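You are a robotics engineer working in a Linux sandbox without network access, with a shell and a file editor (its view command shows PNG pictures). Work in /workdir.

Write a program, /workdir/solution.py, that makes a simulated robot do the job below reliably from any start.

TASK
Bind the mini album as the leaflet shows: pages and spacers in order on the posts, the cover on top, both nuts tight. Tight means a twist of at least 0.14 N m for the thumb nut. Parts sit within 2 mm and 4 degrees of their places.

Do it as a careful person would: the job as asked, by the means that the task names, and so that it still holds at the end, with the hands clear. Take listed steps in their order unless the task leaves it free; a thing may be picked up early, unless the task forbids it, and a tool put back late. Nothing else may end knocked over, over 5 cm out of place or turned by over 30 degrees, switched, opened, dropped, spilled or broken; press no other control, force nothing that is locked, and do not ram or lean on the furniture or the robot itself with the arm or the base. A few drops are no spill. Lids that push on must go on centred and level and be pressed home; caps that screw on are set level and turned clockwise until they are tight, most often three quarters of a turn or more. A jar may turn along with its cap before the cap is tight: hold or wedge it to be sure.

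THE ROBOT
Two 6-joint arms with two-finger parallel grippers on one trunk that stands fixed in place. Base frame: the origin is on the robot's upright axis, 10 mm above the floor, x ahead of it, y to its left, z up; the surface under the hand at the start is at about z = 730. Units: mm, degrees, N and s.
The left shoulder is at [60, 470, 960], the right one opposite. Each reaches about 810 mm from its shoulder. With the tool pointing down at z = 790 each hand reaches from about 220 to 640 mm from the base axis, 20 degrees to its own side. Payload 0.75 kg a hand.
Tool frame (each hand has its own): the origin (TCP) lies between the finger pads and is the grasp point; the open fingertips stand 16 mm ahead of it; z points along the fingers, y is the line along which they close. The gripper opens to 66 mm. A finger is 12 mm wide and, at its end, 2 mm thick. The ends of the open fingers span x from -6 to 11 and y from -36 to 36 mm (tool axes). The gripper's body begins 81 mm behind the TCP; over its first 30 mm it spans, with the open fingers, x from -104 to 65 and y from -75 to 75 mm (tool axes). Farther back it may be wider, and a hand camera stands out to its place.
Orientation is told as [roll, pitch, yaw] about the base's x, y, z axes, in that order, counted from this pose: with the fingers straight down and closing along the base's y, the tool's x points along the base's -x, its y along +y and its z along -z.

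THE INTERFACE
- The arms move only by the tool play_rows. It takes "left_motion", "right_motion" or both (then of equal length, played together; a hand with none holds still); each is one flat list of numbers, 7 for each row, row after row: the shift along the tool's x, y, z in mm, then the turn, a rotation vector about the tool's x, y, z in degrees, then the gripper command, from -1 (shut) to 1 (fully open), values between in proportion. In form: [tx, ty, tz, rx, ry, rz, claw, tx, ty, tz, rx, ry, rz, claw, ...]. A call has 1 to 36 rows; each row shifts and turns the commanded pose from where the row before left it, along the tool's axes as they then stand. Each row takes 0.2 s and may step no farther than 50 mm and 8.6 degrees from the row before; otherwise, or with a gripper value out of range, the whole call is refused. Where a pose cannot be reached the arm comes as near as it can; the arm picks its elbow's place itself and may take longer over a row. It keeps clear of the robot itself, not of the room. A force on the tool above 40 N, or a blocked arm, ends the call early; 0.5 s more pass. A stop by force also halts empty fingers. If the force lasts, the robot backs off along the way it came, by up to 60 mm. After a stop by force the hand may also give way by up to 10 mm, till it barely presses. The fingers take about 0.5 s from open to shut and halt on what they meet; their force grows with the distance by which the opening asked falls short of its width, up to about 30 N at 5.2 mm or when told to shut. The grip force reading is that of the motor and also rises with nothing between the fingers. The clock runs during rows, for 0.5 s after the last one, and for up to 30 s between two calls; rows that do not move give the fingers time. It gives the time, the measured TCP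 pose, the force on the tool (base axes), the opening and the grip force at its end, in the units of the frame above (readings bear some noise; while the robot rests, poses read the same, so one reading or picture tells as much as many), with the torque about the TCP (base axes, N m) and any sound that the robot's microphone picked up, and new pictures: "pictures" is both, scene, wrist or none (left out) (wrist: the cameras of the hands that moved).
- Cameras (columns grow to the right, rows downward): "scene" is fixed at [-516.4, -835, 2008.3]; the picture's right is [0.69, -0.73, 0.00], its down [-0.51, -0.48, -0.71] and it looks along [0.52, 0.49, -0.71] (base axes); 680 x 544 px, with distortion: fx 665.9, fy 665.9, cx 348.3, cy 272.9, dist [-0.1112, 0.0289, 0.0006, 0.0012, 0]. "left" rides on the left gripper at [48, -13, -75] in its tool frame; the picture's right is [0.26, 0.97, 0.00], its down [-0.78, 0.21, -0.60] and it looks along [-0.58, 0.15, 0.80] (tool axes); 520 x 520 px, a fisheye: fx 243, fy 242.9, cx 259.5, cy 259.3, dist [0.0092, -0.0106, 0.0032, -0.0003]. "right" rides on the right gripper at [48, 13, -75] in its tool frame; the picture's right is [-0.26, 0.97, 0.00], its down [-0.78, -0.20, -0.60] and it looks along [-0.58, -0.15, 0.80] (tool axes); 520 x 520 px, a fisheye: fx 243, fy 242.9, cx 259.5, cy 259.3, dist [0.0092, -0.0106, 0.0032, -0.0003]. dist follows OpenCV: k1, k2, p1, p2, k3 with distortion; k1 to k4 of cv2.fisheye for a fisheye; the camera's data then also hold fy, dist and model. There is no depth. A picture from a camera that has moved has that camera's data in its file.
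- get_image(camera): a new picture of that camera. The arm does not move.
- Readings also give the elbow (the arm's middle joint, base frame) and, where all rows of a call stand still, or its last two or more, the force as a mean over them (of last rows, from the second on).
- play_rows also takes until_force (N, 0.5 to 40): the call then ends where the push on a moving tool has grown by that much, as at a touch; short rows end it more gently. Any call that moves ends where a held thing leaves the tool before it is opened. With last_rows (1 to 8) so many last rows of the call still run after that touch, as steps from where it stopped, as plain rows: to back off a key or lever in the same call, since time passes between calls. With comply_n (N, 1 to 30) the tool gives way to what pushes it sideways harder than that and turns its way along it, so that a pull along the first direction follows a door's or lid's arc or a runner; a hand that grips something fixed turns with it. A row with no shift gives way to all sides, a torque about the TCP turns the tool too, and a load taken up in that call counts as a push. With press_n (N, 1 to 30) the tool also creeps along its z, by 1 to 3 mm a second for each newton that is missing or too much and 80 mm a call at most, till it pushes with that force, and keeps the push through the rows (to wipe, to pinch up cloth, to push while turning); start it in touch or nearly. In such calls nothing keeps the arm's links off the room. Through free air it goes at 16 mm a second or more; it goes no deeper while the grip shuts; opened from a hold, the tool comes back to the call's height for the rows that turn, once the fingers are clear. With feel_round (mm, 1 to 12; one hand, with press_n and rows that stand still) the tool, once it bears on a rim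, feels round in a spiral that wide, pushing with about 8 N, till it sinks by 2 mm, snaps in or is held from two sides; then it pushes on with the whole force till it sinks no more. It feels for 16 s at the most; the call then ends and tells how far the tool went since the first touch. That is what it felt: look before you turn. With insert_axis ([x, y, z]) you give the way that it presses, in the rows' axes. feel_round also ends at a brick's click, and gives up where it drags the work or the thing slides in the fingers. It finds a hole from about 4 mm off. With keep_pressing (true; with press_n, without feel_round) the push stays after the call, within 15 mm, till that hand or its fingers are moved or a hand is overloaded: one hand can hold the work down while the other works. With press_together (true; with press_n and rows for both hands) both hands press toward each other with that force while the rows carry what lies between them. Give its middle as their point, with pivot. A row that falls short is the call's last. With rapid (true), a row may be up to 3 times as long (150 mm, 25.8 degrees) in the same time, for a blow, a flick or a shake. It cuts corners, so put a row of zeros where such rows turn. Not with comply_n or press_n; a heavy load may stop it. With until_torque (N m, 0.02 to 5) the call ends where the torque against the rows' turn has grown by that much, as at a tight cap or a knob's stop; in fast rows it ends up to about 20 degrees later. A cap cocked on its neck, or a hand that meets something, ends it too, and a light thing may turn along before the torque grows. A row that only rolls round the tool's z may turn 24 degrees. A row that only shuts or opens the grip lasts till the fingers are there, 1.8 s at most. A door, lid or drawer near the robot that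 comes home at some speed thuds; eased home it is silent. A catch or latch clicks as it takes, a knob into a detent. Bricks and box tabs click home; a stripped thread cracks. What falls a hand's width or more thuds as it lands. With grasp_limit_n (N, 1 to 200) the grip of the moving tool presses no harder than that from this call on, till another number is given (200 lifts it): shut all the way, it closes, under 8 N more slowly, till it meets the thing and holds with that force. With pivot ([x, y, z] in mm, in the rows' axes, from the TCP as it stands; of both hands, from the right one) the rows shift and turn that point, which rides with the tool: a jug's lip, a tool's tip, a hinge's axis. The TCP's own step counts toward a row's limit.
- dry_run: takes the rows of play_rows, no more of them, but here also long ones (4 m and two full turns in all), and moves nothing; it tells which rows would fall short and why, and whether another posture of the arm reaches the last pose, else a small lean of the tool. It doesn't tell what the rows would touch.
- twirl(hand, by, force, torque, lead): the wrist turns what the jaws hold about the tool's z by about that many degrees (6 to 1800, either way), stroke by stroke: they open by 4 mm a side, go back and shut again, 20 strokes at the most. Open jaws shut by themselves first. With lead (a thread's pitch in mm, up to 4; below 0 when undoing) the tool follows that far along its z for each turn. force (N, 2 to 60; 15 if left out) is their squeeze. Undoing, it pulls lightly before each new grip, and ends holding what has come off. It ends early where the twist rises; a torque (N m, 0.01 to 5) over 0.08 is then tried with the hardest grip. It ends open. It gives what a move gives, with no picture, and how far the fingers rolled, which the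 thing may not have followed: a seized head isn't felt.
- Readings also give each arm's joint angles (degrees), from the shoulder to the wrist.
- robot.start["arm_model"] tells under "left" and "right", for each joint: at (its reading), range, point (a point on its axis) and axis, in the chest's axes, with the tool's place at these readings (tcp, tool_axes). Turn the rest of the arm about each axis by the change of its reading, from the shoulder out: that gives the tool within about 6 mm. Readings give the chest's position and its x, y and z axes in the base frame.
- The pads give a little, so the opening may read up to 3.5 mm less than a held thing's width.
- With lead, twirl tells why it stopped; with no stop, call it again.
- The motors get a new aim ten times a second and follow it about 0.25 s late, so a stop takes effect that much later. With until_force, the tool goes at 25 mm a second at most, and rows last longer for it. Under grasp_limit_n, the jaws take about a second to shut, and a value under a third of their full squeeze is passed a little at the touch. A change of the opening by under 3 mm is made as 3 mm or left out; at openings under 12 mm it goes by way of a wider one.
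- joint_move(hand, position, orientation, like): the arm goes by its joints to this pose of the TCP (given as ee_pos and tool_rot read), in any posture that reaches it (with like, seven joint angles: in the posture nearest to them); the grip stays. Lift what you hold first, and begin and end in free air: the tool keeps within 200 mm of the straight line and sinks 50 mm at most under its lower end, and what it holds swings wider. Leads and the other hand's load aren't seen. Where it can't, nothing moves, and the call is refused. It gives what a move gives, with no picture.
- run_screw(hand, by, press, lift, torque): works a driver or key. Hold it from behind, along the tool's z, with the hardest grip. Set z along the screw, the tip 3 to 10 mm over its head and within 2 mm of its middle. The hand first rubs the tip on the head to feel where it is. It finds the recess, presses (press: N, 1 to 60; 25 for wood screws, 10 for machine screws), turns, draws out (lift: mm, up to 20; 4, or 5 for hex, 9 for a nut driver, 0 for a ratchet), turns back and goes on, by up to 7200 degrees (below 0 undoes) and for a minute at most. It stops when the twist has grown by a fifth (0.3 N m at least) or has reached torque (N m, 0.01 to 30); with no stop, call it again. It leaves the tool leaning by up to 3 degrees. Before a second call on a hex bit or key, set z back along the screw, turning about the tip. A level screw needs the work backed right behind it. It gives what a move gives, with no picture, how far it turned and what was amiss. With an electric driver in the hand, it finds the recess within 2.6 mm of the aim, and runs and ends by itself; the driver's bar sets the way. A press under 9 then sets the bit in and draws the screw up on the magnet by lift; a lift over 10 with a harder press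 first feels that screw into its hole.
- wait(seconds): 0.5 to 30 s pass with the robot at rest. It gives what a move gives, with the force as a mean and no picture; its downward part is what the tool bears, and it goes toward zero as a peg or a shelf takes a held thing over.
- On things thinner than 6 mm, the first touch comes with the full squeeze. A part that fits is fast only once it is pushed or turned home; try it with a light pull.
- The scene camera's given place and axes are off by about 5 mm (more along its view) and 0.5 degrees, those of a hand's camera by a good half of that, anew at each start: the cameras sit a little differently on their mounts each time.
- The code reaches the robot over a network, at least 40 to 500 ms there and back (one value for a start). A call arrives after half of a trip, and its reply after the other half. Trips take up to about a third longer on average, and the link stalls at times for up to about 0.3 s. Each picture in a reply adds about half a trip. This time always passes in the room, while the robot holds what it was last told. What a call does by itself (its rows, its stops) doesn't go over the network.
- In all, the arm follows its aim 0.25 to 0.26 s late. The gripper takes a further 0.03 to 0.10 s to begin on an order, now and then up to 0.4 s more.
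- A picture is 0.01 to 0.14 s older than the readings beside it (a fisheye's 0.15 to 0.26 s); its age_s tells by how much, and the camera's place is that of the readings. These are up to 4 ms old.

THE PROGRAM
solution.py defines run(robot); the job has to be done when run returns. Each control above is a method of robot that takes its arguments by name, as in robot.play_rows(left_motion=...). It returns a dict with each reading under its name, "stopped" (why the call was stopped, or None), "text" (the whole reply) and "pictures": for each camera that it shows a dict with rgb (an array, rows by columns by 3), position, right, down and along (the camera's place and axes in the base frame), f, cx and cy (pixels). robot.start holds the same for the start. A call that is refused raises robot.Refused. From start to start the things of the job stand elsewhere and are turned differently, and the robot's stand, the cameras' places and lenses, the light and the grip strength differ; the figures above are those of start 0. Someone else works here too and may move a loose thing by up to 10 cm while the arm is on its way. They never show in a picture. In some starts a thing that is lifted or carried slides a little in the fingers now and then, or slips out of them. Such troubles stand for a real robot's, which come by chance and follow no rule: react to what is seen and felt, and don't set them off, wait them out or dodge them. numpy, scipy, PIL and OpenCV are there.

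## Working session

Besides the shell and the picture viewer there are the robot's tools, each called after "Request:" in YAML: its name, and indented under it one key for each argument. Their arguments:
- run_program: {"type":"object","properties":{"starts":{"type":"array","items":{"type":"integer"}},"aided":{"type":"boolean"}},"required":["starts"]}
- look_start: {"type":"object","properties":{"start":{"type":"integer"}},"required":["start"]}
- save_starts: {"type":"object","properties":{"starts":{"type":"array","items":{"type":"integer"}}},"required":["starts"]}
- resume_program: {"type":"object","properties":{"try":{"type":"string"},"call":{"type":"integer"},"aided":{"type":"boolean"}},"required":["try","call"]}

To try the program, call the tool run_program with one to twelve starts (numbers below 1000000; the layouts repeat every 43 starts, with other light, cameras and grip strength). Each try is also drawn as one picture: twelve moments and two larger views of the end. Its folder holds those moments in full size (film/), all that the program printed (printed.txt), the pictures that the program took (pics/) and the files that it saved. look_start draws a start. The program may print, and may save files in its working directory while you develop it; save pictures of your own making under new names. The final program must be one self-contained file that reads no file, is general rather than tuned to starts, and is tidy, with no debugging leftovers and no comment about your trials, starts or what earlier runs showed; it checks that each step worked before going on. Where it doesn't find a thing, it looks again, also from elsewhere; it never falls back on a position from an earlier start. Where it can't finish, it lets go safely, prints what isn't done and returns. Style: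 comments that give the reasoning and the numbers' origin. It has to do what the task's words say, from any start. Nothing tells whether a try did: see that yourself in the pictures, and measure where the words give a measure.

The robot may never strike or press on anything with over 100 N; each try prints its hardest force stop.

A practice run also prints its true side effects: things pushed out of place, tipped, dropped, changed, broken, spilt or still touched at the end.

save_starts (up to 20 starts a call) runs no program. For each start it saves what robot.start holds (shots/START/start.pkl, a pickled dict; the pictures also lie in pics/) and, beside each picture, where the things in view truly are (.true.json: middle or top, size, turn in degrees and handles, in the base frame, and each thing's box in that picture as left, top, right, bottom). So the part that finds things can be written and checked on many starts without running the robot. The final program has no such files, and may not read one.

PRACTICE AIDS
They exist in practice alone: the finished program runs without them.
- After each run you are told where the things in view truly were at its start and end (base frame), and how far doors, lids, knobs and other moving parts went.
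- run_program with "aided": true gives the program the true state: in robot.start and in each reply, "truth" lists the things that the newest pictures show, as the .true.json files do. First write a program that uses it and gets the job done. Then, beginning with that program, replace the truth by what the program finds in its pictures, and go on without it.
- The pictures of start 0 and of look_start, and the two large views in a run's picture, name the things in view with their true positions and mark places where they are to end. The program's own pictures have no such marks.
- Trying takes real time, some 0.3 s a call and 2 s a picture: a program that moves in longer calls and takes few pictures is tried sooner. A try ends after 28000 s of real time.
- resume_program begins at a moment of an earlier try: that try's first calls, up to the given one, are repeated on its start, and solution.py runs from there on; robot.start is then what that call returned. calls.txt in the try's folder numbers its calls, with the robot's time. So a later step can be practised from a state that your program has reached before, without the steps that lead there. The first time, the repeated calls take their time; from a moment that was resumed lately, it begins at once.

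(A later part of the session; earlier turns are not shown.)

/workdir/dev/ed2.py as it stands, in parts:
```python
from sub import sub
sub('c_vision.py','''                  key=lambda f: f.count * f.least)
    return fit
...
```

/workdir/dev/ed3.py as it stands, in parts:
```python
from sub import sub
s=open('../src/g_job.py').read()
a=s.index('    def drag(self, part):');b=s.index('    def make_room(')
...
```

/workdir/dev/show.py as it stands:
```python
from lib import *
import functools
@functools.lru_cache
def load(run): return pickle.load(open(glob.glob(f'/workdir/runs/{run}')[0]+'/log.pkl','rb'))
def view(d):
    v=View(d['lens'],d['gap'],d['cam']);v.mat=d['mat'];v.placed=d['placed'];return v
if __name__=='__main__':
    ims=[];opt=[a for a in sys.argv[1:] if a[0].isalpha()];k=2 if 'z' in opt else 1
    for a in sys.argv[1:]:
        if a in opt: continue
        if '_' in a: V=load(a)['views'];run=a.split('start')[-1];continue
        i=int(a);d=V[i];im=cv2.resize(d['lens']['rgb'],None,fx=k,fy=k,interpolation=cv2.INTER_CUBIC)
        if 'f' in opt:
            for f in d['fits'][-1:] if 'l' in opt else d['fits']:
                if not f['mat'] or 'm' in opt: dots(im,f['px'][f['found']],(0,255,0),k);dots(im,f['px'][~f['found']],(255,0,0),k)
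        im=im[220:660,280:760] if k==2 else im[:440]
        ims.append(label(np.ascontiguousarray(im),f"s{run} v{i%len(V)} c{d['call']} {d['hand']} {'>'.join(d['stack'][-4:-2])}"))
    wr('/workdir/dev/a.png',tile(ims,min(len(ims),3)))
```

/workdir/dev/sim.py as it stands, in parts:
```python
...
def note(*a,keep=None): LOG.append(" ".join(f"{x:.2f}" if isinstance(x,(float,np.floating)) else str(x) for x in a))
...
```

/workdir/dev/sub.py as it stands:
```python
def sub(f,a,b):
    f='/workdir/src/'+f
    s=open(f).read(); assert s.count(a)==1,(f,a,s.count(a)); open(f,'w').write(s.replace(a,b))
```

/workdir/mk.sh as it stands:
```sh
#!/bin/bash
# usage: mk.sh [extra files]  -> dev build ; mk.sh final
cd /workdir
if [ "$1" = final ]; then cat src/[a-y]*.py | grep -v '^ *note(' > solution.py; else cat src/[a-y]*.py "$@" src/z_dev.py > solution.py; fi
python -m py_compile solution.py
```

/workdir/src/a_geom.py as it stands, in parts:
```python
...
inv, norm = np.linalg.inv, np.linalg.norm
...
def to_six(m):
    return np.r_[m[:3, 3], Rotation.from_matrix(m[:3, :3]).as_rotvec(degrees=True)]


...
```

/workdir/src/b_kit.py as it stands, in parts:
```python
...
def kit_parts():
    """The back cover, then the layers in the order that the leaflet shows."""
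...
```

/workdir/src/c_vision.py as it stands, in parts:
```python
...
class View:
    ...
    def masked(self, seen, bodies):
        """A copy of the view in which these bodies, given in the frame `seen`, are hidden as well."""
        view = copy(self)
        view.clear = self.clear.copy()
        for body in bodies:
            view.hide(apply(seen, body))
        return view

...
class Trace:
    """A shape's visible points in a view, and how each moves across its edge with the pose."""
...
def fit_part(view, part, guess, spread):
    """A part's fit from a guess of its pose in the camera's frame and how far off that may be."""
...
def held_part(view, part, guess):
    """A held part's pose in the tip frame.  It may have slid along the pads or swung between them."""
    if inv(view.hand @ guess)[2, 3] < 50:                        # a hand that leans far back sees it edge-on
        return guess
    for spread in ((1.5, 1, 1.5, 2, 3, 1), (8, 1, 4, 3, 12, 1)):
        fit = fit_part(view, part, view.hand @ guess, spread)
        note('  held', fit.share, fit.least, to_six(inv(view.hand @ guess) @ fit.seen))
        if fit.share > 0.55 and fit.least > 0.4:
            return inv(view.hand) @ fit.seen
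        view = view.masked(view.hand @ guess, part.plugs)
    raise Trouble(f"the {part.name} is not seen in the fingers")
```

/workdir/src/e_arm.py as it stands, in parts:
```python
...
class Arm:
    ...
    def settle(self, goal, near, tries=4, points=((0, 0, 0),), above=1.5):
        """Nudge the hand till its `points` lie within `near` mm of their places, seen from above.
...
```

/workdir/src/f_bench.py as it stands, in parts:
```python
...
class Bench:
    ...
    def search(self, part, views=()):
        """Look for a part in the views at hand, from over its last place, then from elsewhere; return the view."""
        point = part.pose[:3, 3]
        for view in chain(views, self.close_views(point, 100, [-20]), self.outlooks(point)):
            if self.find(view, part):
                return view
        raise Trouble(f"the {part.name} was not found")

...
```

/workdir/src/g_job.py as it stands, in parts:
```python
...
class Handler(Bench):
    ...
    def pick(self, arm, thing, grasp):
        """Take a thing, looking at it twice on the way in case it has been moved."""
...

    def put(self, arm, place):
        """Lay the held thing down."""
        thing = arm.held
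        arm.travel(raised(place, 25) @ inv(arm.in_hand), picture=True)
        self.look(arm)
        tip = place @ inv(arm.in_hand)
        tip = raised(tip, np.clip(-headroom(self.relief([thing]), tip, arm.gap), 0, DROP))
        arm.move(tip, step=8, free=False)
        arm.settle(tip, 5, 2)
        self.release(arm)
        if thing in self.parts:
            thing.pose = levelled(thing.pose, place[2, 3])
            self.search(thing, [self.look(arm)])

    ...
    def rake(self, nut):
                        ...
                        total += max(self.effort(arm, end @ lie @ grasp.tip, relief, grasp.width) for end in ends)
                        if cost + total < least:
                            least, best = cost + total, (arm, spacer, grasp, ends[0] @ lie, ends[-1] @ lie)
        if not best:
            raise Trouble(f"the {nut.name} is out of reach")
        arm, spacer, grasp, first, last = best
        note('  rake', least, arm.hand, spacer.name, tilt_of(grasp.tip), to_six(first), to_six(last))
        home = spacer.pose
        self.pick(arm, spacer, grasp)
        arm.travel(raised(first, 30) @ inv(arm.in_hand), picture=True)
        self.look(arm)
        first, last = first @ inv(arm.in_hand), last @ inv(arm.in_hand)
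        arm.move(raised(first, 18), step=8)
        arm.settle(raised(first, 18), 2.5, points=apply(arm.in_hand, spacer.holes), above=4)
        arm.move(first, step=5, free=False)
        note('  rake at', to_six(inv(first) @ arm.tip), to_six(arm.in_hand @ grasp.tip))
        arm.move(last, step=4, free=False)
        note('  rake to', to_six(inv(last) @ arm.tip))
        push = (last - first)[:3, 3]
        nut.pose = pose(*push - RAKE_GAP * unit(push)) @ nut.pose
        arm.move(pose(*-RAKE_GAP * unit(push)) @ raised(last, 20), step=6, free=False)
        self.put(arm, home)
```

View /workdir/dev/a.png

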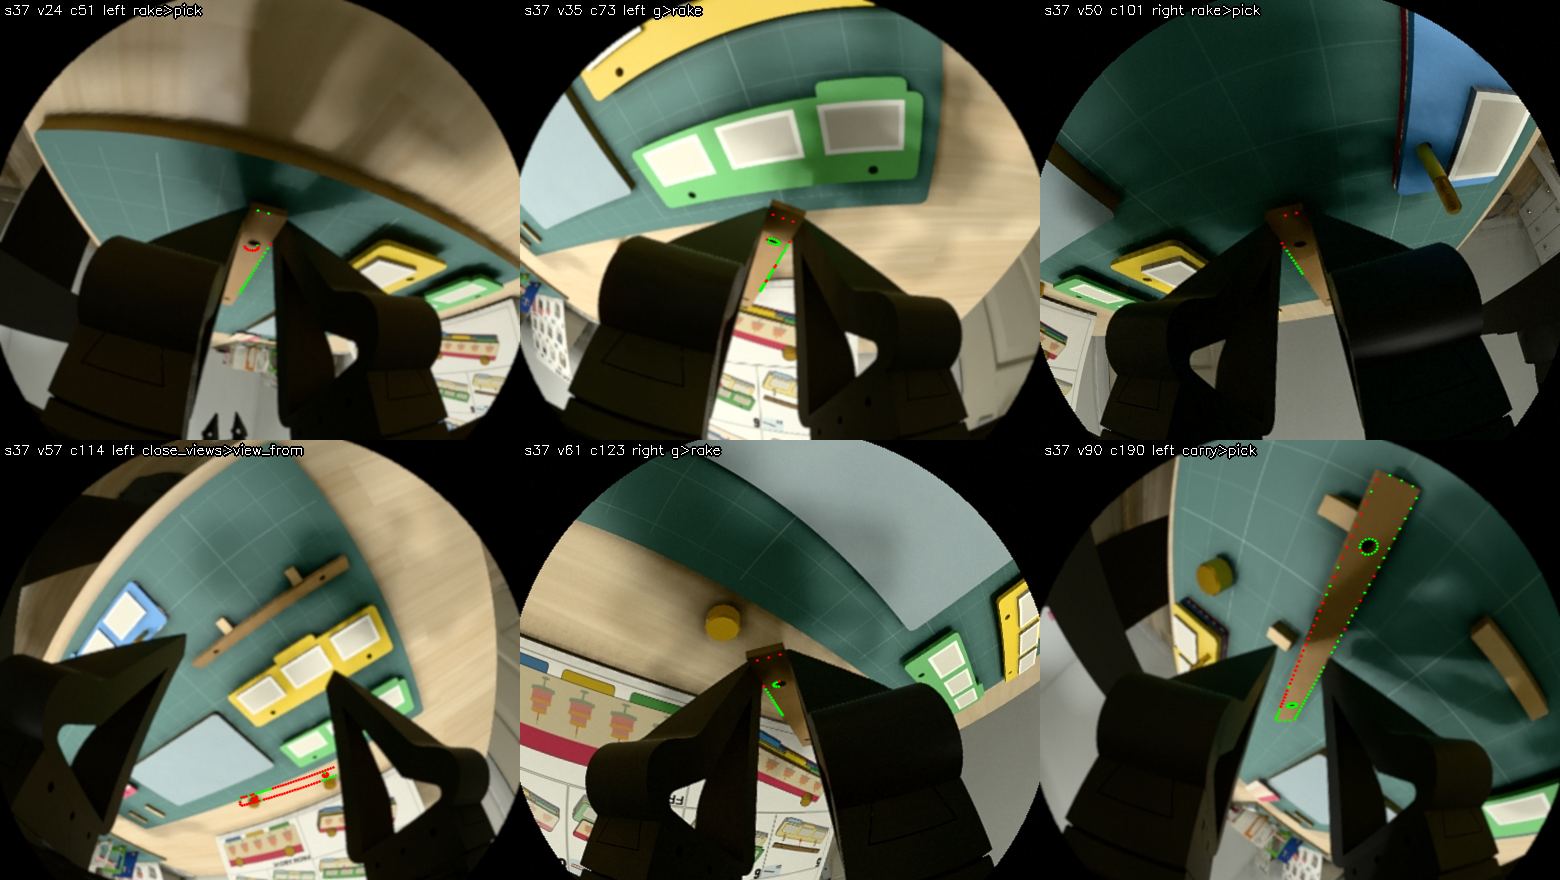

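```bash
cd /workdir && cat src/e_arm.py
```

```text
# ---------------------------------------------------------------- the arms

class Trouble(Exception):
    """A step did not work."""


# The tip frame lies between the fingertips, 16 mm ahead of the TCP.  Its z runs back up the
# fingers, the fingers close along its y, and the camera is on its -x side.
TIP = pose(0, 0, 16) @ rot_y(180)
MOUNT = {"left": from_six([48, -13, -75, -31.09, -23.88, 72.46]),
         "right": from_six([48, 13, -75, -25.82, -33.42, 100.78])}
# Links, from the arm model and the readings: shoulder to elbow, elbow to wrist, wrist to TCP.
UPPER_ARM, FOREARM, HAND = (59.55, 0.0, 300.0), 300.0, 199.75
LOWEST = np.array([-170, -100, 14, -170, 12, -168.0])      # joint ranges less a margin, and short of
HIGHEST = np.array([170, 66.5, 165, 170, 122, 168.0])      # a straight elbow or wrist
STIFFNESS = np.repeat([4.5, 2.2], 3)                       # N m for a degree that a joint is held back
BACKLASH = 0.07                                            # degrees either way, motor to link
CLEAR_HEIGHT = 55.0                                        # fingertips over the mat; nuts on the album reach 35
SWING_HEIGHT = 105.0                                       # a long part that is turned must clear the deck
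PARKED = {"left": (350, 390, 960, -45), "right": (350, -390, 960, 45)}     # x, y, z, yaw (base frame)


@lru_cache
def hand_points(gap):
    """Points on the outside of the fingers and of the gripper's body, in the tip frame."""
    finger = [[x, gap / 2 + y, z] for z in (0, 6, 12, 20, 30, 43, 60)
              for x in (-8 - 0.2 * z, -3, 2 + 0.36 * z) for y in (0, 1 + 0.25 * z, 2 + 0.5 * z)]
    finger += [[-33, gap / 2 + y, 60] for y in (4, 28)]         # the knuckle
    body = [[x, y, z] for x, z in ((-65, 93), (-25, 93), (25, 93), (104, 123), (104, 200), (-65, 200))
            for y in ((0, 40, 75) if abs(x) < 30 else (0, 30))]
    half = np.array(finger + body)
    return np.vstack([half, half * [1, -1, 1]])


def lift_for(tip):
    """How far a hand has to rise to travel.  Leaning by over 25 degrees, its camera hangs low."""
    return max(0, CLEAR_HEIGHT + 80 * max(0, tip[2, 0] - 0.42) - tip[2, 3])


class Arm:
    """One arm, steered in the mat frame.

    The readings come from the motors and are some degrees off, so every picture in which the mat
    is found refines a model of these errors (a Kalman filter); what the model leaves unexplained
    in the newest picture is kept as `anchor` for the moves that follow it.
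    """

    def __init__(self, robot, hand, leaflet):
        self.robot, self.hand, self.leaflet = robot, hand, leaflet
        self.side = 1 if hand == "left" else -1
        self.shoulder = np.array([60.0, 470.0 * self.side, 960.0])
        self.camera = inv(MOUNT[hand]) @ TIP
        self.mat, self.anchor = np.eye(4), np.eye(4)
        # Errors: the mat's pose (6), joint zeros (6), sag (3), backlash (1), camera mount (6).
        self.errors = np.zeros(22)
        self.doubt = np.diag(np.square([40, 40, 25, 0.05, 0.05, 6, 1, 0.6, 1, 2.5, 2, 3,
                                        0.3, 0.8, 0.3, 0.5, 0.5, 0.5, 0.5, 0.2, 0.2, 0.2]))
        self.claw, self.q, self.slack = 1.0, None, np.zeros(6)
        self.read(robot.start)
        self.asked, self.gain = self.q.copy(), 0.7          # the joint angles that the motors aim for
        self.trail = np.zeros((2, 6))
        self.held = self.in_hand = self.held_gap = self.taken_at = None
        self.other, self.parked = None, False
        self.failures = []                                  # poses at which it was stopped or missed its grasp

    # ---- kinematics

    def links(self, q):
        """Base-frame poses of the six joints (each turning about its own axis) and of the tip."""
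        s, m, out = -self.side, pose(*self.shoulder), []
        for step in (rot_z(s * q[0]), rot_y(q[1]), pose(*UPPER_ARM, turn=(0, q[2], 0)),
                     pose(0, 0, FOREARM, (0, 0, s * q[3])), rot_y(q[4]), rot_z(s * q[5]),
                     pose(0, 0, HAND) @ TIP):
            m = m @ step
            out.append(m)
        return out

    def chain(self, q):
        return self.links(q)[-1]

    def jacobian(self, q):
        """The tip's shift (mm) and turn (degrees) in its own axes for a degree of each joint."""
        *joints, tip = self.links(q)
        axes = np.array([m[:3, 1] if k in (1, 2, 4) else -self.side * m[:3, 2] for k, m in enumerate(joints)])
        levers = tip[:3, 3] - np.array([m[:3, 3] for m in joints])
        return np.vstack([(np.radians(np.cross(axes, levers)) @ tip[:3, :3]).T, (axes @ tip[:3, :3]).T])

    def unchain(self, tip):
        """Joint angles for a base-frame pose of the tip, elbow up (straight where it's too far)."""
        tool, s, upper = tip @ inv(TIP), -self.side, norm(UPPER_ARM)
        w = tool[:3, 3] - HAND * tool[:3, 2] - self.shoulder
        bend = np.arccos(np.clip((w @ w - upper ** 2 - FOREARM ** 2) / (2 * upper * FOREARM), -1, 1))
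        lean = np.arctan2(norm(w[:2]), w[2]) - np.arctan2(FOREARM * np.sin(bend), upper + FOREARM * np.cos(bend))
        crank = np.arctan2(UPPER_ARM[0], UPPER_ARM[2])
        swing, lean, bend = np.degrees([np.arctan2(w[1], w[0]), lean - crank, bend + crank])
        r = rot_y(-lean - bend) @ rot_z(-swing) @ tool
        wrist = np.degrees([s * np.arctan2(r[1, 2], r[0, 2]), np.arccos(np.clip(r[2, 2], -1, 1)),
                            s * np.arctan2(r[2, 1], -r[2, 0])])
        return np.r_[s * swing, lean, bend, wrist]

    @staticmethod
    def loads(q):
        """Gravity's moments on shoulder, elbow and wrist, each about 1 with the arm stretched out."""
        a, b, c = np.sin(np.radians([q[1] + 11, q[1] + q[2], q[1] + q[2] + q[4]]))
        return a + 0.6 * b + 0.15 * c, b + 0.25 * c, c

    def bending(self, q, slack):
        """The matrix that takes errors[6:16] to the links' angles less the motors'."""
        return np.c_[np.eye(6), np.eye(6)[:, [1, 2, 4]] * self.loads(q), slack]

    def modelled(self, q, slack):
        true = q + slack + self.bending(q, slack) @ self.errors[6:16]
        return inv(self.mat @ from_six(self.errors[:6])) @ self.chain(true) @ from_six(self.errors[16:])

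    @property
    def tip(self):
        """Where the tip frame is now."""
        return self.modelled(self.q, self.slack) @ self.anchor

    def joints_for(self, tip):
        base = self.mat @ from_six(self.errors[:6]) @ tip @ inv(from_six(self.errors[16:]) @ self.anchor)
        true = self.unchain(base)
        return true - self.bending(true, np.zeros(6)) @ self.errors[6:16]

    def room(self, tip):
        """Degrees left to the nearest joint limit at a pose; below zero it is out of reach."""
        q = self.joints_for(tip)
        return min((q - LOWEST).min(), (HIGHEST - q).min())

    def drawn_in(self, tip):
        """A pose on the way, moved toward the shoulder if it is too far out."""
        out = rot_z(self.bearing(tip[:3, 3]))[:3, 0]
        return next((m for pull in range(0, 90, 10) for m in [pose(*-pull * out) @ tip] if self.room(m) > -1), tip)

    def from_base(self, m):
        return inv(self.mat @ from_six(self.errors[:6])) @ m

    def bearing(self, point):
        """The direction from the shoulder to a point."""
        x, y = point[:2] - self.from_base(pose(*self.shoulder))[:2, 3]
        return np.degrees(np.arctan2(y, x))

    def stretch(self, points):
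        """The distance from the shoulder to points, seen from above."""
        return norm(points[..., :2] - self.from_base(pose(*self.shoulder))[:2, 3], axis=-1)

    # ---- readings and pictures

    def read(self, reply):
        """Take in a reply.  The joint angles come in steps of 0.1, so the TCP's pose refines them."""
        self.reply, h = reply, self.hand
        q = np.delete(np.array(reply[h + "_joint angles"], float), 2)
        roll, pitch, yaw = reply[h + "_tool_rot"]
        tip = pose(*reply[h + "_ee_pos"]) @ rot_z(yaw) @ rot_y(pitch) @ rot_x(roll) @ pose(0, 0, -16)
        weight = 1 / np.repeat([0.15, 0.05], 3)
        rows = self.jacobian(q) * weight[:, None]
        q += np.linalg.solve(rows.T @ rows + np.eye(6) / 0.03 ** 2,
                             rows.T @ (to_six(inv(self.chain(q)) @ tip) * weight))
        if self.q is not None:
            turned_by = np.where(abs(q - self.q) > 0.05, q - self.q, 0)
            self.slack = np.clip(self.slack - turned_by, -BACKLASH, BACKLASH)
        self.q, self.gap = q, reply[h + "_finger_gap"]

    def picture(self):
        if self.hand not in self.reply["pictures"]:
            self.play([], picture=True)
        view = View(self.reply["pictures"][self.hand], self.gap, self.camera)
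        self.reply = dict(self.reply, pictures={})
        return view

    def learn(self, tip):
        """Refine the model from a pose of the tip that a picture gave."""
        prior, noise = self.errors.copy(), np.diag(np.repeat([0.5, 0.12], 3) ** 2)
        for first in (True, False, False):
            guess = self.modelled(self.q, self.slack)
            r, p = guess[:3, :3], guess[:3, 3]
            by_mat = -np.block([[r.T, np.radians(r.T @ np.cross(np.eye(3), p).T)], [0 * r, r.T]])
            slope = np.c_[by_mat, self.jacobian(self.q) @ self.bending(self.q, self.slack), np.eye(6)]
            miss = to_six(inv(guess) @ tip)
            if first and miss @ inv(slope @ self.doubt @ slope.T + noise) @ miss > 7 ** 2:
                for arm in (self, self.other):                  # the mat is light: a fingertip has dragged it
                    arm.doubt[[0, 1, 5], [0, 1, 5]] += np.square([8, 8, 1])
            gain = self.doubt @ slope.T @ inv(slope @ self.doubt @ slope.T + noise)
            self.errors = prior + gain @ (miss + slope @ (self.errors - prior))
        self.doubt -= gain @ slope @ self.doubt
        self.anchor = inv(self.modelled(self.q, self.slack)) @ tip

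    def look(self, hidden=()):
        """A picture with the mat found in it.  `hidden`: corners of the things that cover the mat."""
        view = self.picture()
        guess, pivot = self.camera @ inv(self.tip), self.tip[:3, 3]
        bare = view.masked(guess, hidden)
        fit = Fit(bare, guess, MAT_SHAPE, (2, 2, 2, 0.5, 0.5, 0.5), pivot)
        for spread, anew in (((3, 3, 3, 1, 1, 1), 1), ((12, 12, 8, 3, 3, 3), 1), ((12, 12, 1, 0.3, 0.3, 0.3), 0)):
            if fit.least < 0.65:
                seen = rough_fit(bare, guess if anew else fit.seen, MAT_SHAPE, spread, pivot, 4 * spread[0] + 4)
                fit = max(fit, Fit(bare, seen, MAT_SHAPE, spread, pivot), key=lambda f: f.count)
        view.placed = fit.least > 0.45 and fit.count > 50
        if view.placed:
            self.learn(inv(right_square(bare, fit.seen, pivot)) @ self.camera)
        view.mat = self.camera @ inv(self.tip)
        return view

    # ---- moving

    def friction(self, q):
        """Per joint: how far it sags from its aim, and how far it trails it in either direction."""
        load = self.loads(q)[0]
        return (np.array([0, 0.95 * load - 0.55, 0, 0, 0, 0]),
                np.array([0.15, 0.55 + 0.47 * abs(load), 0.4, 0.2, 0.25, 0.15]))

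    def send(self, aims, still=0, picture=False, **options):
        """Play rows that take the motors' aim through these joint angles, then `still` rows of rest."""
        rows, at = [], self.chain(self.asked) @ inv(TIP)
        for aim in aims:
            goal = self.chain(aim) @ inv(TIP)
            whole = to_six(inv(at) @ goal)
            parts = int(max(norm(whole[:3]) / 48, norm(whole[3:]) / 8.4)) + 1
            for left in range(parts, 0, -1):
                step = to_six(inv(at) @ goal) / left
                step = np.r_[step[:3].round(1), step[3:].round(2)]      # as the robot takes them
                at = at @ from_six(step)
                rows.append([*step, self.claw])
            self.asked = np.array(aim)
        self.play(rows + self.rest(still), picture, **options)

    def rest(self, count):
        return [[0.0] * 6 + [self.claw]] * count

    def play(self, rows, picture=False, **options):
        """Play rows.  A picture is a little older than its readings, so a row of rest goes before it."""
        rows, self.parked = rows + self.rest(picture), False
        for k in range(0, len(rows), 36):
            if picture and k + 36 >= len(rows):
                options["pictures"] = "wrist"
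            options[self.hand + "_motion"] = np.ravel(rows[k:k + 36]).tolist()
            self.read(self.robot.play_rows(**options))
            self.other.read(self.reply)
            if self.reply["stopped"]:                           # a stop resets the aims of both hands
                self.other.forget_aim()
            if self.reply["stopped"] or any("out of reach" in key for key in self.reply):
                self.forget_aim()
                why = (self.reply["stopped"] or "out of reach").split(";")[0]
                if "torque grew" not in why:
                    self.failures += [self.tip] * ("left the tool" not in why)
                    raise Trouble(f"the {self.hand} arm was stopped ({why})")

    def forget_aim(self):
        """After the robot has moved by itself its aim is unsure; the next moves will show it."""
        self.asked, self.gain = self.q - self.friction(self.q)[0], 0.7

    def follow(self, path, free=True, **options):
        """Move the joints along a path, each aimed ahead by as much as its friction holds it back."""
        aims, aim, last, way = [], self.asked.copy(), self.q.copy(), np.zeros(6)
        for q in path:
            sag, band = self.friction(q)
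            go = (abs(q - last) > 0.05) | ((q - last) * way > 0)
            way[go], last[go] = np.sign(q - last)[go], q[go]
            aim[go] = (q - sag + band * way + np.where(way > 0, *self.trail))[go]
            aims.append(aim.copy())
        self.send(aims, **options)
        if free:                       # what is left over shows how the aim and the friction truly stand
            over = np.clip(self.q - last, -2, 2) * abs(way)
            self.asked += self.gain * over
            self.trail -= 0.2 * np.clip(over, -0.6, 0.6) * [way > 0, way < 0]
            self.gain = max(0.25, self.gain / 2)

    def move(self, *tips, step=35.0, **options):
        """Go through these poses of the tip on straight lines, `step` mm in each row at the most."""
        path, q, at = [], self.q, self.tip
        for tip in tips:
            if self.room(tip) < -3:
                self.failures.append(tip)
                raise Trouble("a pose is out of reach")
            goal = self.joints_for(tip)
            goal += BACKLASH * np.sign(goal - q - self.slack)
            a, b = self.chain(q), self.chain(goal)
            rows = int(max(norm(tip[:3, 3] - at[:3, 3]) / step, abs(goal - q).max() / 9,
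                           norm(to_six(inv(a) @ b)[3:]) / 7.5)) + 1
            for share in np.arange(1, rows) / rows:
                between = self.chain(q + share * (goal - q))
                between[:3, 3] = a[:3, 3] + share * (b[:3, 3] - a[:3, 3])
                path.append(np.clip(self.unchain(between), LOWEST - 2, HIGHEST + 3))
            path.append(goal)
            q, at = goal, tip
        before = path[-2] if len(path) > 1 else self.q      # ease in, or the arm overshoots
        path[-1:] = [q + share * (before - q) for share in (0.35, 0.1, 0)]
        self.follow(path, **options)

    def settle(self, goal, near, tries=4, points=((0, 0, 0),), above=1.5):
        """Nudge the hand till its `points` lie within `near` mm of their places, seen from above.

        The joints stick and slip by about a millimetre, so it may take several nudges.  The wrist
        makes most of one toward or from the shoulder, as it slips the least.
        """
        for _ in range(tries):
            miss = apply(goal, points) - apply(self.tip, points)
            if norm(miss[:, :2], axis=1).max() < near and miss[:, 2].mean() > -above:
                return
            shift, turn = miss.mean(0), to_six(goal @ inv(self.tip))[3:]
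            shift[:2] = 0.7 * shift[:2] + 0.3 * np.clip(shift[:2] / near, -1, 1)
            shift[2] = min(0, 0.7 * shift[2])
            out = rot_z(self.bearing(goal[:3, 3]))[:3, 0]
            turn = turn * [0.3, 0.3, 1] + np.cross(out, UP) * 0.6 * np.degrees(shift @ out / (HAND + 16))
            step = np.linalg.solve(self.jacobian(self.q), (np.array([shift, turn]) @ self.tip[:3, :3]).ravel())
            self.send([self.asked + step / 2, self.asked + step])

    def sink(self, depth):
        """Lower the aim straight down from where it is, which keeps a nudged hand on its line."""
        down = self.chain(self.q)[:3, :3] @ self.tip[2, :3] * -depth
        steps = np.linspace(0, 1, 3 + int(abs(depth) / 2))[1:]
        self.send([self.unchain(pose(*down * share) @ self.chain(self.asked)) for share in steps])

    def press(self, force):
        """Bear down on what the tip touches.  It doesn't slide if each joint is aimed ahead by what it gives."""
        levers = np.degrees(self.jacobian(self.q)[:3].T @ -self.tip[2, :3]) / 1000
        sag, band = self.friction(self.q)
        aim = self.q - sag + band * np.tanh(levers / 0.2) + force * levers / STIFFNESS
        self.send(np.linspace(self.asked, aim, 5)[1:])

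    def dither(self, size):
        """Circle the wrist a few times, by up to `size` degrees (3.8 mm a degree, less its friction)."""
        k = np.arange(1, 15)
        swing = size * np.minimum(0.4 + 0.055 * k, (14 - k) / 2) * np.exp(0.4j * np.pi * k)
        unturn = -np.cos(np.radians(self.q[4]))                 # the forearm's roll also turns the hand
        self.send([self.asked + [0, 0, 0, s.imag, s.real, unturn * s.imag] for s in swing])

    def roll(self, angle, wait=0, **options):
        """Turn the hand clockwise about its axis, after `wait` rows for the fingers."""
        count = int(abs(angle) / 23.9) + 1
        step = round(angle / count, 2)
        self.asked[5] -= self.side * step * count
        self.play(self.rest(wait) + [[0.0] * 5 + [step, self.claw]] * count, **options)

    @property
    def rolled(self):
        """How far clockwise the hand stands from the middle of its range."""
        return -self.side * self.q[5]

    @property
    def twist(self):
        """The torque with which the upright hand turns clockwise."""
        return self.reply[self.hand + "_ft_torque"][2]

    def grip(self, gap, still=3, **options):
        """Open or shut the fingers to a gap in mm (with no rows of rest: during the next move)."""
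        self.claw = float(np.clip(gap / 33 - 1, -1, 1))
        self.send([], still, **options)

    def travel(self, *tips, **options):
        """Go to the first pose over the things on the mat, then through the others."""
        ends = self.tip, tips[0]
        swings = isinstance(self.held, Part) and abs(wrap(yaw_of(ends[1]) - yaw_of(ends[0]))) > 40
        lifts = [SWING_HEIGHT - m[2, 3] if swings else lift_for(m) for m in ends]
        up, over = [self.drawn_in(raised(m, lift)) if lift > 1 else m for m, lift in zip(ends, lifts)]
        self.move(*[up] * int(lifts[0] > 1), *self.detour(up, over), *[over] * int(lifts[1] > 1), *tips, **options)

    def detour(self, first, last):
        """Poses between two that keep the turning hand 15 mm off the leaflet; none if the direct way does."""
        a, b, poses, needed = self.joints_for(first), self.joints_for(last), [], False
        for share in (0.25, 0.5, 0.75):
            tip = self.modelled(a + share * (b - a), self.slack) @ self.anchor
            tip[:3, 3] = (first + share * (last - first))[:3, 3]
            _, y, z = apply(inv(self.leaflet) @ tip, hand_points(66)).T
            back = max(0, (y - z / LEAFLET_SLOPE).max() + 15)
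            poses.append(pose(*-back * self.leaflet[:3, 1]) @ tip)
            needed |= back > 3
        return [self.drawn_in(tip) for tip in poses] if needed else []

    def park(self):
        x, y, z, yaw = PARKED[self.hand]
        if not self.parked:
            self.travel(self.from_base(pose(x, y, z) @ rot_z(yaw)), step=48)
        self.parked = True
```

```bash
cd /workdir/dev && python - <<'E'
from show import *
L=load('060_start37')
for lo,hi in ((47,54),(76,82),(98,104),(126,131)):
    for i in range(lo,hi):
        n,k,r=L['calls'][i];h='left' if 'left_motion' in k else 'right';m=np.reshape(k[h+'_motion'],(-1,7))
        print(i+1,h,len(m),m[:,:6].sum(0).round(1),round(m[-1,6],2),r[h+'_ee_pos'],r[h+'_tool_rot'],r[h+'_finger_gap'])
    print()
E
```

```text
48 left 6 [16.   0.3 31.2  0.4 -0.1  0. ] -0.09 [392.8, 199.1, 771.0] [-1.1, -27.5, -103.2] 30.0
49 left 2 [ 1.2  1.  -0.3 -0.1  0.   0.2] -0.09 [393.8, 199.9, 770.6] [-1.0, -27.5, -103.2] 30.0
50 left 5 [ 5.8  0.2 10.5 -0.1  0.1 -0.2] -0.09 [394.5, 200.0, 757.7] [-1.1, -27.5, -103.3] 30.0
51 left 5 [0. 0. 0. 0. 0. 0.] -1.0 [397.2, 199.2, 757.9] [-0.2, -27.6, -103.5] 12.9
52 left 3 [-10.2   5.3 -14.9  -1.6  -1.    1. ] -1.0 [397.8, 198.2, 760.3] [0.1, -27.8, -103.7] 12.9
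53 left 3 [0. 0. 0. 0. 0. 0.] -0.25 [397.9, 197.9, 760.4] [0.4, -27.9, -103.9] 24.8
54 left 7 [-24.    4.  -47.1  -0.6   0.5   0.4] -0.25 [397.0, 199.4, 811.0] [0.1, -27.6, -103.9] 24.8

77 left 6 [-11.4   5.7 -20.5  -0.1   0.2  -0.1] -1.0 [508.1, 53.8, 795.7] [-6.2, -25.4, -41.3] 12.9
78 left 18 [187.5 -24.7 -23.2  32.3   6.4  51.1] -1.0 [401.5, 202.8, 780.4] [-18.4, -30.7, -94.8] 12.9
79 left 5 [13.1  6.7 18.4  0.1 -0.2  0.2] -1.0 [402.0, 203.5, 757.9] [-18.5, -30.9, -95.2] 12.9
80 left 3 [0. 0. 0. 0. 0. 0.] -0.25 [403.0, 203.3, 758.4] [-18.4, -31.2, -95.0] 24.8
81 left 8 [-38.9 -13.9 -62.6  -1.7  -0.1   0.8] -0.25 [404.1, 204.2, 814.6] [-18.4, -30.8, -94.7] 24.8
82 left 12 [ 154.1  -46.6 -177.3  -28.7   21.9  -57.8] -0.25 [354.9, 396.1, 975.6] [2.7, 1.1, -43.6] 24.8

99 right 6 [ 8.1  3.5 29.4  0.  -0.9 -0.4] -0.09 [373.7, 66.7, 769.5] [-3.2, -28.2, 82.8] 29.6
100 right 5 [11.4 -1.1 11.3 -0.   0.3  0.4] -0.09 [373.9, 66.4, 758.3] [-3.2, -28.6, 82.6] 29.6
101 right 5 [0. 0. 0. 0. 0. 0.] -1.0 [374.9, 67.2, 758.3] [-3.4, -29.0, 82.6] 12.9
102 right 3 [-18.5  -4.5 -21.    0.8  -2.1  -0.4] -1.0 [375.1, 65.6, 758.7] [-3.1, -28.8, 82.7] 12.9
103 right 3 [0. 0. 0. 0. 0. 0.] -0.25 [375.3, 65.9, 759.4] [-3.1, -28.9, 82.6] 24.8
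104 right 8 [-29.9  -1.6 -47.8   0.   -0.3  -0.4] -0.25 [375.3, 65.8, 813.1] [-3.2, -28.9, 82.8] 24.8

127 right 6 [-10.3 -10.8 -22.5   0.   -0.2   0.4] -1.0 [528.2, -62.7, 789.0] [-2.0, -20.0, 46.4] 12.9
128 right 28 [ 145.5 -154.1   21.2   33.1   -0.4  141.9] -1.0 [309.3, -198.5, 787.2] [-0.4, -31.7, -97.7] 12.9
129 right 5 [15.5  3.5 15.   0.8  1.5  1.1] -1.0 [310.3, -198.1, 763.5] [-0.6, -31.0, -98.8] 12.9
130 right 3 [0. 0. 0. 0. 0. 0.] -0.25 [311.7, -198.8, 762.8] [-1.0, -30.8, -99.0] 24.8
131 right 8 [-30.9   0.6 -60.1  -0.7   1.4   0.2] -0.25 [311.4, -198.8, 817.0] [-0.9, -31.0, -99.0] 24.8
```

```bash
cd /workdir/dev && grep -v "down \|regrasp\|holder\|stroke\|stops so far" ../runs/060_start37/notes.txt | awk '/^\[c197/{p=1} p' | cut -c1-150 | head -75
```

```text
[c197 v92]   album 0.98 0.96 [-0.1  -0.13  0.27  0.01 -0.01  0.03]
[c197 v92] # gather_nuts
[c197 v92] # add_layer
[c197 v92]   plan second spacer 44.24 ('left', array([-178.11,  -42.15,   -0.83,   -9.32,  -15.03,    5.7 ]), array([-132.,  -28.,    0.,    0.,    0.
[c198 v93]   locate second spacer 0.89 0.66 101.70 [-0.26  0.12  0.02  0.   -0.02 -0.29]
[c199 v94]   locate second spacer 0.87 0.61 98.34 [-0.09  0.    0.01  0.   -0.05  0.04]
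[c203 v94]   at [0.53 1.91 1.42 0.22 0.02 0.  ]
[c204 v94] TROUBLE the fingers did not close on the second spacer (0.0 mm) ['run', 'work', 'g', 'add_layer', 'bring_layer', 'relay', 'carry', 'pick', 
[c206 v95]   locate second spacer 0.95 0.83 109.81 [ 0.09 -4.79 -0.06 -0.    0.01 -3.95]
[c207 v96]   album 0.97 0.93 [-0.04  0.01  0.26  0.   -0.01 -0.01]
[c207 v96] # gather_nuts
[c207 v96] # add_layer
[c207 v96]   plan second spacer 32.78 ('left', array([-177.92,  -47.07,   -0.75,  -10.01,    0.5 ,    0.15]), array([-140.,  -28.,    0.,    0.,    0.
[c208 v97]   locate second spacer 0.91 0.70 106.00 [-0.2   0.24 -0.03 -0.    0.   -0.14]
[c209 v98]   locate second spacer 0.84 0.59 97.97 [-0.08  0.02 -0.09  0.    0.02  0.03]
[c211 v98]   at [ 0.85  0.81  1.19  0.25 -0.2  -0.1 ]
[c212 v98] TROUBLE the fingers did not close on the second spacer (0.0 mm) ['run', 'work', 'g', 'add_layer', 'bring_layer', 'relay', 'carry', 'pick', 
[c214 v99]   locate second spacer 0.99 0.93 114.69 [ 0.26  0.14 -0.07 -0.    0.    0.02]
[c215 v100]   album 0.96 0.89 [ 0.12 -0.06  0.28  0.01 -0.02  0.07]
[c215 v100] # gather_nuts
[c215 v100] # add_layer
[c215 v100]   plan second spacer 55.39 ('left', array([-183.32,  -46.65,   -0.59,   13.29,   15.62,  178.18]), array([-152.,  -28.,    0.,    0.,    0
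[c216 v101]   locate second spacer 0.75 0.54 85.48 [ 0.09  0.44 -0.13  0.    0.02 -0.32]
[c216 v101]   locate second spacer 0.94 0.89 107.48 [-0.24  0.47 -0.92 12.44 -0.02  0.03]
[c217 v102]   locate second spacer 0.94 0.85 108.28 [-0.   -0.   -0.06  0.   -0.03  0.08]
[c218 v102]   at [ 1.32  1.05 -0.19  0.05  0.02  0.04]
[c219 v103]   held 0.95 0.93 [ 0.61 -0.51  0.05  0.75 -0.3   0.31]
[c221 v104]   held 0.97 0.96 [-0.    0.14  0.14 -0.26 -0.02 -0.14]
[c225 v105]   locate second spacer 0.96 0.86 110.44 [-0.36 -0.15  0.11  0.    0.06 -0.04]
[c225 v105]   plan second spacer 17.98 ('left', array([-152.87,  -27.05,   -2.5 ,   -0.  ,   -0.  , -179.96]), array([ -55.18, -105.13,   38.7 ,   -0.
[c226 v106]   locate second spacer 0.93 0.80 107.93 [ 0.09 -0.04  0.02  0.    0.06  0.03]
[c227 v107]   locate second spacer 0.96 0.83 110.93 [ 0.04 -0.02  0.1   0.    0.08  0.05]
[c230 v107]   at [ 0.61 -0.85  0.59 -0.13  0.16 -0.09]
[c231 v108]   held 0.90 0.88 [1.01 1.47 0.57 0.68 0.76 0.06]
[c232 v108] # thread
[c233 v109]   held 0.95 0.92 [ 0.05 -0.17 -0.23 -0.55  0.33 -0.21]
[c233 v109]   album 0.97 0.94 [-0.7   1.77  0.08 -0.01  0.01 -0.12]
[c234 v110]   held 0.88 0.85 [ 0.    0.01  0.21 -0.28 -0.11 -0.03]
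[c235 v110]   hover [0.12 0.94 2.4  0.05 0.11 0.14]
[c238 v111]   held 0.88 0.69 [ 0.22 -0.07  0.56 -0.86 -3.33 -0.53]
[c238 v111]  peck [-9.85 -3.91] [-0.31  0.11 -6.88 -0.91 -3.09 -0.42]
[c243 v111]   low [-0.72  0.13  0.82 -0.61 -3.51 -0.02]
[c245 v112] LAYER second spacer [-1.85 -2.68  0.4  -0.99 -0.27  0.88]
[c245 v112] # add_layer
[c245 v112]   plan green page 36.49 ('left', array([-202.6 ,  109.98,    6.24,   -0.  ,  -16.  ,   -0.01]), array([ -55.33, -124.47,   38.7 ,    0.  ,
[c246 v113]   locate green page 0.96 0.91 217.96 [ 0.52  1.88  0.15 -0.03 -0.06 -0.31]
[c247 v114]   locate green page 0.95 0.87 212.87 [ 0.03 -0.04  0.22 -0.02 -0.05  0.03]
[c248 v114]   at [-0.7   0.17 -2.14 -0.19 -0.08 -0.08]
[c249 v115]   held 0.94 0.88 [ 0.15  0.11  0.29 -0.2  -0.09  0.05]
[c250 v115] # thread
[c251 v116]   held 0.87 0.86 [ 0.12  0.05 -0.12 -0.04 -0.06  0.04]
[c251 v116]   album 1.00 0.88 [-0.21  0.21 -0.01  0.   -0.    0.18]
[c252 v117]   held 0.90 0.89 [-0.43 -0.05 -6.96 -0.66 -0.06 -0.33]
[c255 v117]   hover [ 1.92  1.95  3.09  0.55 -0.17 -0.08]
[c263 v118]   held 0.88 0.83 [ 0.01 -0.02  0.23  0.48  1.01  0.09]
[c263 v118]  peck [-0.13  0.05] [ 6.92  4.69 -0.61  1.8  -0.09  0.29]
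[c265 v119]   held 0.84 0.83 [ 0.01  0.03  0.02  0.24 -0.28  0.04]
[c265 v119]   album 0.97 0.88 [ 0.98  1.46 -0.    0.   -0.   -0.3 ]
[c266 v119] TROUBLE the left arm was stopped (stopped in row 5 (left hand): the held thing left the tool) ['run', 'work', 'g', 'add_layer', 'bring_lay
[c268 v120]   locate green page 0.07 0.06 14.00 [  3.05 -10.95   0.    -0.    -0.    -4.63]
[c268 v120]   locate green page 0.13 0.12 27.00 [  0.91 -13.54   5.62   0.56   1.13   0.  ]
[c268 v120]   locate green page 0.08 0.02 18.00 [ 0.78 -2.01  5.58  1.37  0.8   0.23]
[c268 v120]   find green page 0.86 0.83 126.10 [-67.91 -98.93  22.71 -63.25  -0.84   0.27]
[c268 v120]   under 0.00 0.25 22.71
[c268 v120] # add_layer
[c268 v120]   plan green page 70.71 ('left', array([-118.67, -111.74,   46.55,  -26.63,   25.51,   87.69]), array([-72., -52.,   0.,   0.,   0.,   0.]
[c269 v121]   locate green page 0.82 0.81 73.81 [-0.09 -0.08 -0.05  0.02 -0.05  0.06]
[c270 v122]   locate green page 0.84 0.78 75.52 [-0.09 -0.03  0.03  0.03 -0.03 -0.16]
[c271 v122]   at [0.59 0.91 1.14 0.23 0.04 0.14]
[c272 v123]   held 0.89 0.82 [-0.94  2.   -0.06  0.32 -0.04  0.18]
[c274 v124]   held 0.90 0.75 [ 0.03 -0.64  0.32  0.43  0.24  0.3 ]
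[c277 v125]   locate green page 0.99 0.98 223.96 [ 0.31  0.2   0.02 -0.05  0.01 -0.02]
[c277 v125]   plan green page 8.64 ('left', array([-68.53, -50.87,  -2.5 ,   0.  ,   0.  ,  -0.19]), array([ -54.59, -122.79,   38.7 ,    0.  ,    0. 
[c278 v126]   locate green page 1.00 0.99 227.99 [-0.05  0.01  0.15 -0.02  0.   -0.06]
[c279 v127]   locate green page 0.96 0.89 218.98 [ 0.    0.1   0.14 -0.04  0.01 -0.01]
```

```bash
cd /workdir/dev && python - <<'E'
from show import *
import re
P={p.name:p for p in kit_parts()}
for run in ['060_start37','060_start31','057_start62','057_start66']:
    L=load(run);out=[];name=None
    for line in open(f'/workdir/runs/{run}/notes.txt'):
        m=re.search(r'(?:plan|rake \S+ \S+) (\w+ \w+)',line)
        if m and m[1] in P: name=m[1];rake='rake' in line
        m=re.match(r'\[c\d+ v(\d+)\]   held',line)
        if m and 'spacer' in name:
            d=L['views'][int(m[1])];f=[f for f in d['fits'] if not f['mat']]
            if f: out.append(('R' if rake else '')+str(round(Trace(view(d),f[0]['seen'],P[name].shape,np.zeros(3)).weight.sum())))
    print(run,*out)
E
```

```text
060_start37 R23 R23 R34 R32 R20 R20 R19 R19 R20 R20 65 65 63 64 78 77 77 76 76 76
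060_start31 54 54 54 53 53 53 53 54 54 53 84 84 86 86
057_start62 67 67 67 67 60 60 60 60
057_start66 80 80 80 80 106 108 106 110
```

```bash
cd /workdir/dev && python - <<'E'
from sub import sub
sub('c_vision.py','''    if inv(view.hand @ guess)[2, 3] < 50:                        # a hand that leans far back sees it edge-on
        return guess
    for spread in ((1.5, 1, 1.5, 2, 3, 1), (8, 1, 4, 3, 12, 1)):
        fit = fit_part(view, part, view.hand @ guess, spread)
        note('  held', fit.share, fit.least, to_six(inv(view.hand @ guess) @ fit.seen))
        if fit.share > 0.55 and fit.least > 0.4:
            return inv(view.hand) @ fit.seen
        view = view.masked(view.hand @ guess, part.plugs)
''','''    seen = view.hand @ guess
    if inv(seen)[2, 3] < 50 or Trace(view, seen, part.shape, np.zeros(3)).weight.sum() < 42:
        return guess                                             # it is seen edge-on, or the fingers hide most of it
    for spread in ((1.5, 1, 1.5, 2, 3, 1), (8, 1, 4, 3, 12, 1)):
        fit = fit_part(view, part, seen, spread)
        note('  held', fit.share, fit.least, to_six(inv(seen) @ fit.seen))
        if fit.share > 0.55 and fit.least > 0.4:
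            return inv(view.hand) @ fit.seen
        view = view.masked(seen, part.plugs)
''')
sub('g_job.py','''    def put(self, arm, place):
        """Lay the held thing down."""''','''    def put(self, arm, place, near=5.0):
        """Lay the held thing down within `near` mm of a place."""''')
sub('g_job.py','arm.settle(tip, 5, 2)','arm.settle(tip, near, 3)')
sub('g_job.py','''        self.pick(arm, spacer, grasp)
        arm.travel''','''        self.pick(arm, spacer, grasp)
        arm.in_hand = inv(grasp.tip)                         # no picture tells, but the fingers have centred it
        arm.travel''')
sub('g_job.py','''        self.put(arm, home)''','''        self.put(arm, home, near=1.5)                        # its risers are no wider than itself''')
E
cd .. && ./mk.sh && cd dev && timeout 500 python sim.py 37 32 0 1 2>&1 | tail -8
```

```text
Traceback (most recent call last):
  File "/workdir/dev/sim.py", line 122, in <module>
    for r in Pool(2).imap(sim,S): print(r,flush=True)
             ~~~~~~~~~~~~^^^^^^^
TypeError: put() got an unexpected keyword argument 'near'
```

```bash
cd /workdir/dev && grep -n "def put" -A4 sim.py; sed -i 's/def put(\([a-z]*\), *\([a-z]*\), *\([a-z]*\))/def put(\1,\2,\3,near=5)/' sim.py; timeout 500 python sim.py 37 32 0 1 2>&1 | tail -8 | cut -c1-250
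```

```text
66:def put(s,arm,place):
67-    t=arm.held;W['target']=[t];_put(s,arm,place);W['target']=[]
68-    if t in s.nuts:
69-        m,a=t.middle,t.pose[:3,2];tilt=tilt_of(t.pose)
70-        a=UP if tilt<22 else -UP if tilt>140 else unit(a*[1,1,0]) if tilt>62 else unit(a*[1,1,0])*np.sin(np.radians(43))+UP*np.cos(np.radians(43))
37 ok bac:r0 blu:r0 RAKE743 sec:l30 =676 thu:r30 ->0 fir:r0 yel:l0 sec:l0 gre:l24 fro:r0 thu:l0 thu:r15 ->0 thu:r0 c286 p105 6s
32 ok bac:r0 blu:r0 fir:r0 yel:l0 sec:l0 gre:l0 fro:r0 thu:l15 ->0 thu:l0 thu:r15 ->0 thu:r0 c258 p94 4s
 0 ok bac:r0 blu:r0 fir:r4 yel:l0 sec:l0 gre:l0 fro:r0 thu:r7 ->0 thu:l0 thu:r0 c243 p87 3s
      right examine>close_views>view_from>travel>move hand -4 [  86.5 -108.9   58.8] held 99 other 364
 1 ok bac:r16 blu:r0 thu:l30 ->0 fir:r0 yel:l0 sec:l0 gre:l8 fro:r0 thu:l0 thu:r0 c247 p87 3s
```

Request:
run_program:
  starts: [37,32]

```text
start 37: the program ran to its end; ended at 811 s after 369 calls; force stops 0; side effects: none; picture: runs/061_start37/film.png
truly, at the start (base frame, mm): album back cover middle [454.0, -91.0, 764.0], turned -103.0 degrees; album page middle [453.0, -302.0, 752.0], turned -103.0 degrees; spacer strip middle [385.0, 136.0, 751.0], turned -103.0 degrees; album page middle [459.0, 118.0, 752.0], turned -103.0 degrees; spacer strip middle [291.0, -263.0, 751.0], turned -103.0 degrees; album page middle [547.0, 98.0, 751.0], turned -103.0 degrees; album front cover middle [368.0, -282.0, 751.0], turned -103.0 degrees; thumb nut middle [637.0, 2.0, 739.0], turned -20.0 degrees; thumb nut middle [580.0, -113.0, 739.0], turned 45.0 degrees; album project board middle [396.0, -78.0, 741.0], turned -103.0 degrees
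truly, at the end (base frame, mm): album back cover middle [276.0, 5.0, 756.0], turned -111.0 degrees; album page middle [273.0, 6.0, 747.0], turned -111.0 degrees; album page middle [273.0, 7.0, 753.0], turned -111.0 degrees; spacer strip middle [294.0, -2.0, 749.0], turned -111.0 degrees; album page middle [273.0, 7.0, 758.0], turned -111.0 degrees; album front cover middle [276.0, 5.0, 761.0], turned -111.0 degrees; thumb nut middle [313.0, 50.0, 769.0], turned -34.0 degrees; thumb nut middle [274.0, -53.0, 769.0], turned 33.0 degrees; tree layer middle [380.0, -678.0, 791.0], turned -105.0 degrees; battery light bar middle [335.0, -666.0, 749.0], turned -105.0 degrees; scalloped mount middle [426.0, -690.0, 791.0], turned -105.0 degrees; grass layer middle [475.0, -704.0, 791.0], turned -105.0 degrees; album project board middle [396.0, -77.0, 741.0], turned -103.0 degrees; sky layer middle [519.0, -715.0, 791.0], turned -105.0 degrees
The album is bound and both nuts are tight.

start 32: the program ran to its end; ended at 740 s after 368 calls; force stops 0; side effects: none; picture: runs/061_start32/film.png
truly, at the start (base frame, mm): album back cover middle [445.0, -54.0, 763.0], turned -98.0 degrees; album page middle [462.0, -263.0, 750.0], turned -98.0 degrees; spacer strip middle [355.0, 166.0, 749.0], turned -98.0 degrees; album page middle [431.0, 155.0, 750.0], turned -98.0 degrees; spacer strip middle [297.0, -239.0, 749.0], turned -98.0 degrees; album page middle [520.0, 143.0, 749.0], turned -98.0 degrees; album front cover middle [376.0, -251.0, 749.0], turned -98.0 degrees; thumb nut middle [585.0, -130.0, 737.0], turned -138.0 degrees; thumb nut middle [571.0, 95.0, 746.0], turned 24.0 degrees; album project board middle [386.0, -45.0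, 739.0], turned -98.0 degrees
truly, at the end (base frame, mm): album back cover middle [271.0, -9.0, 755.0], turned -102.0 degrees; album page middle [267.0, -8.0, 745.0], turned -102.0 degrees; spacer strip middle [288.0, -13.0, 753.0], turned -102.0 degrees; album page middle [267.0, -9.0, 751.0], turned -102.0 degrees; spacer strip middle [288.0, -13.0, 747.0], turned -102.0 degrees; album page middle [268.0, -8.0, 756.0], turned -102.0 degrees; album front cover middle [271.0, -9.0, 759.0], turned -102.0 degrees; thumb nut middle [277.0, -67.0, 767.0], turned -158.0 degrees; thumb nut middle [299.0, 41.0, 767.0], turned -37.0 degrees; tree layer middle [459.0, -635.0, 789.0], turned -96.0 degrees; battery light bar middle [413.0, -630.0, 747.0], turned -96.0 degrees; scalloped mount middle [507.0, -640.0, 789.0], turned -96.0 degrees; grass layer middle [558.0, -646.0, 789.0], turned -96.0 degrees; sky layer middle [602.0, -651.0, 789.0], turned -96.0 degrees; album project board middle [386.0, -45.0, 739.0], turned -98.0 degrees
Trying again: the right arm was stopped (stopped in row 7 (right hand): the held thing left the tool).
Trying again: the left arm was stopped (stopped in row 12 (left hand): the held thing left the tool).
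The album is bound and both nuts are tight.
```

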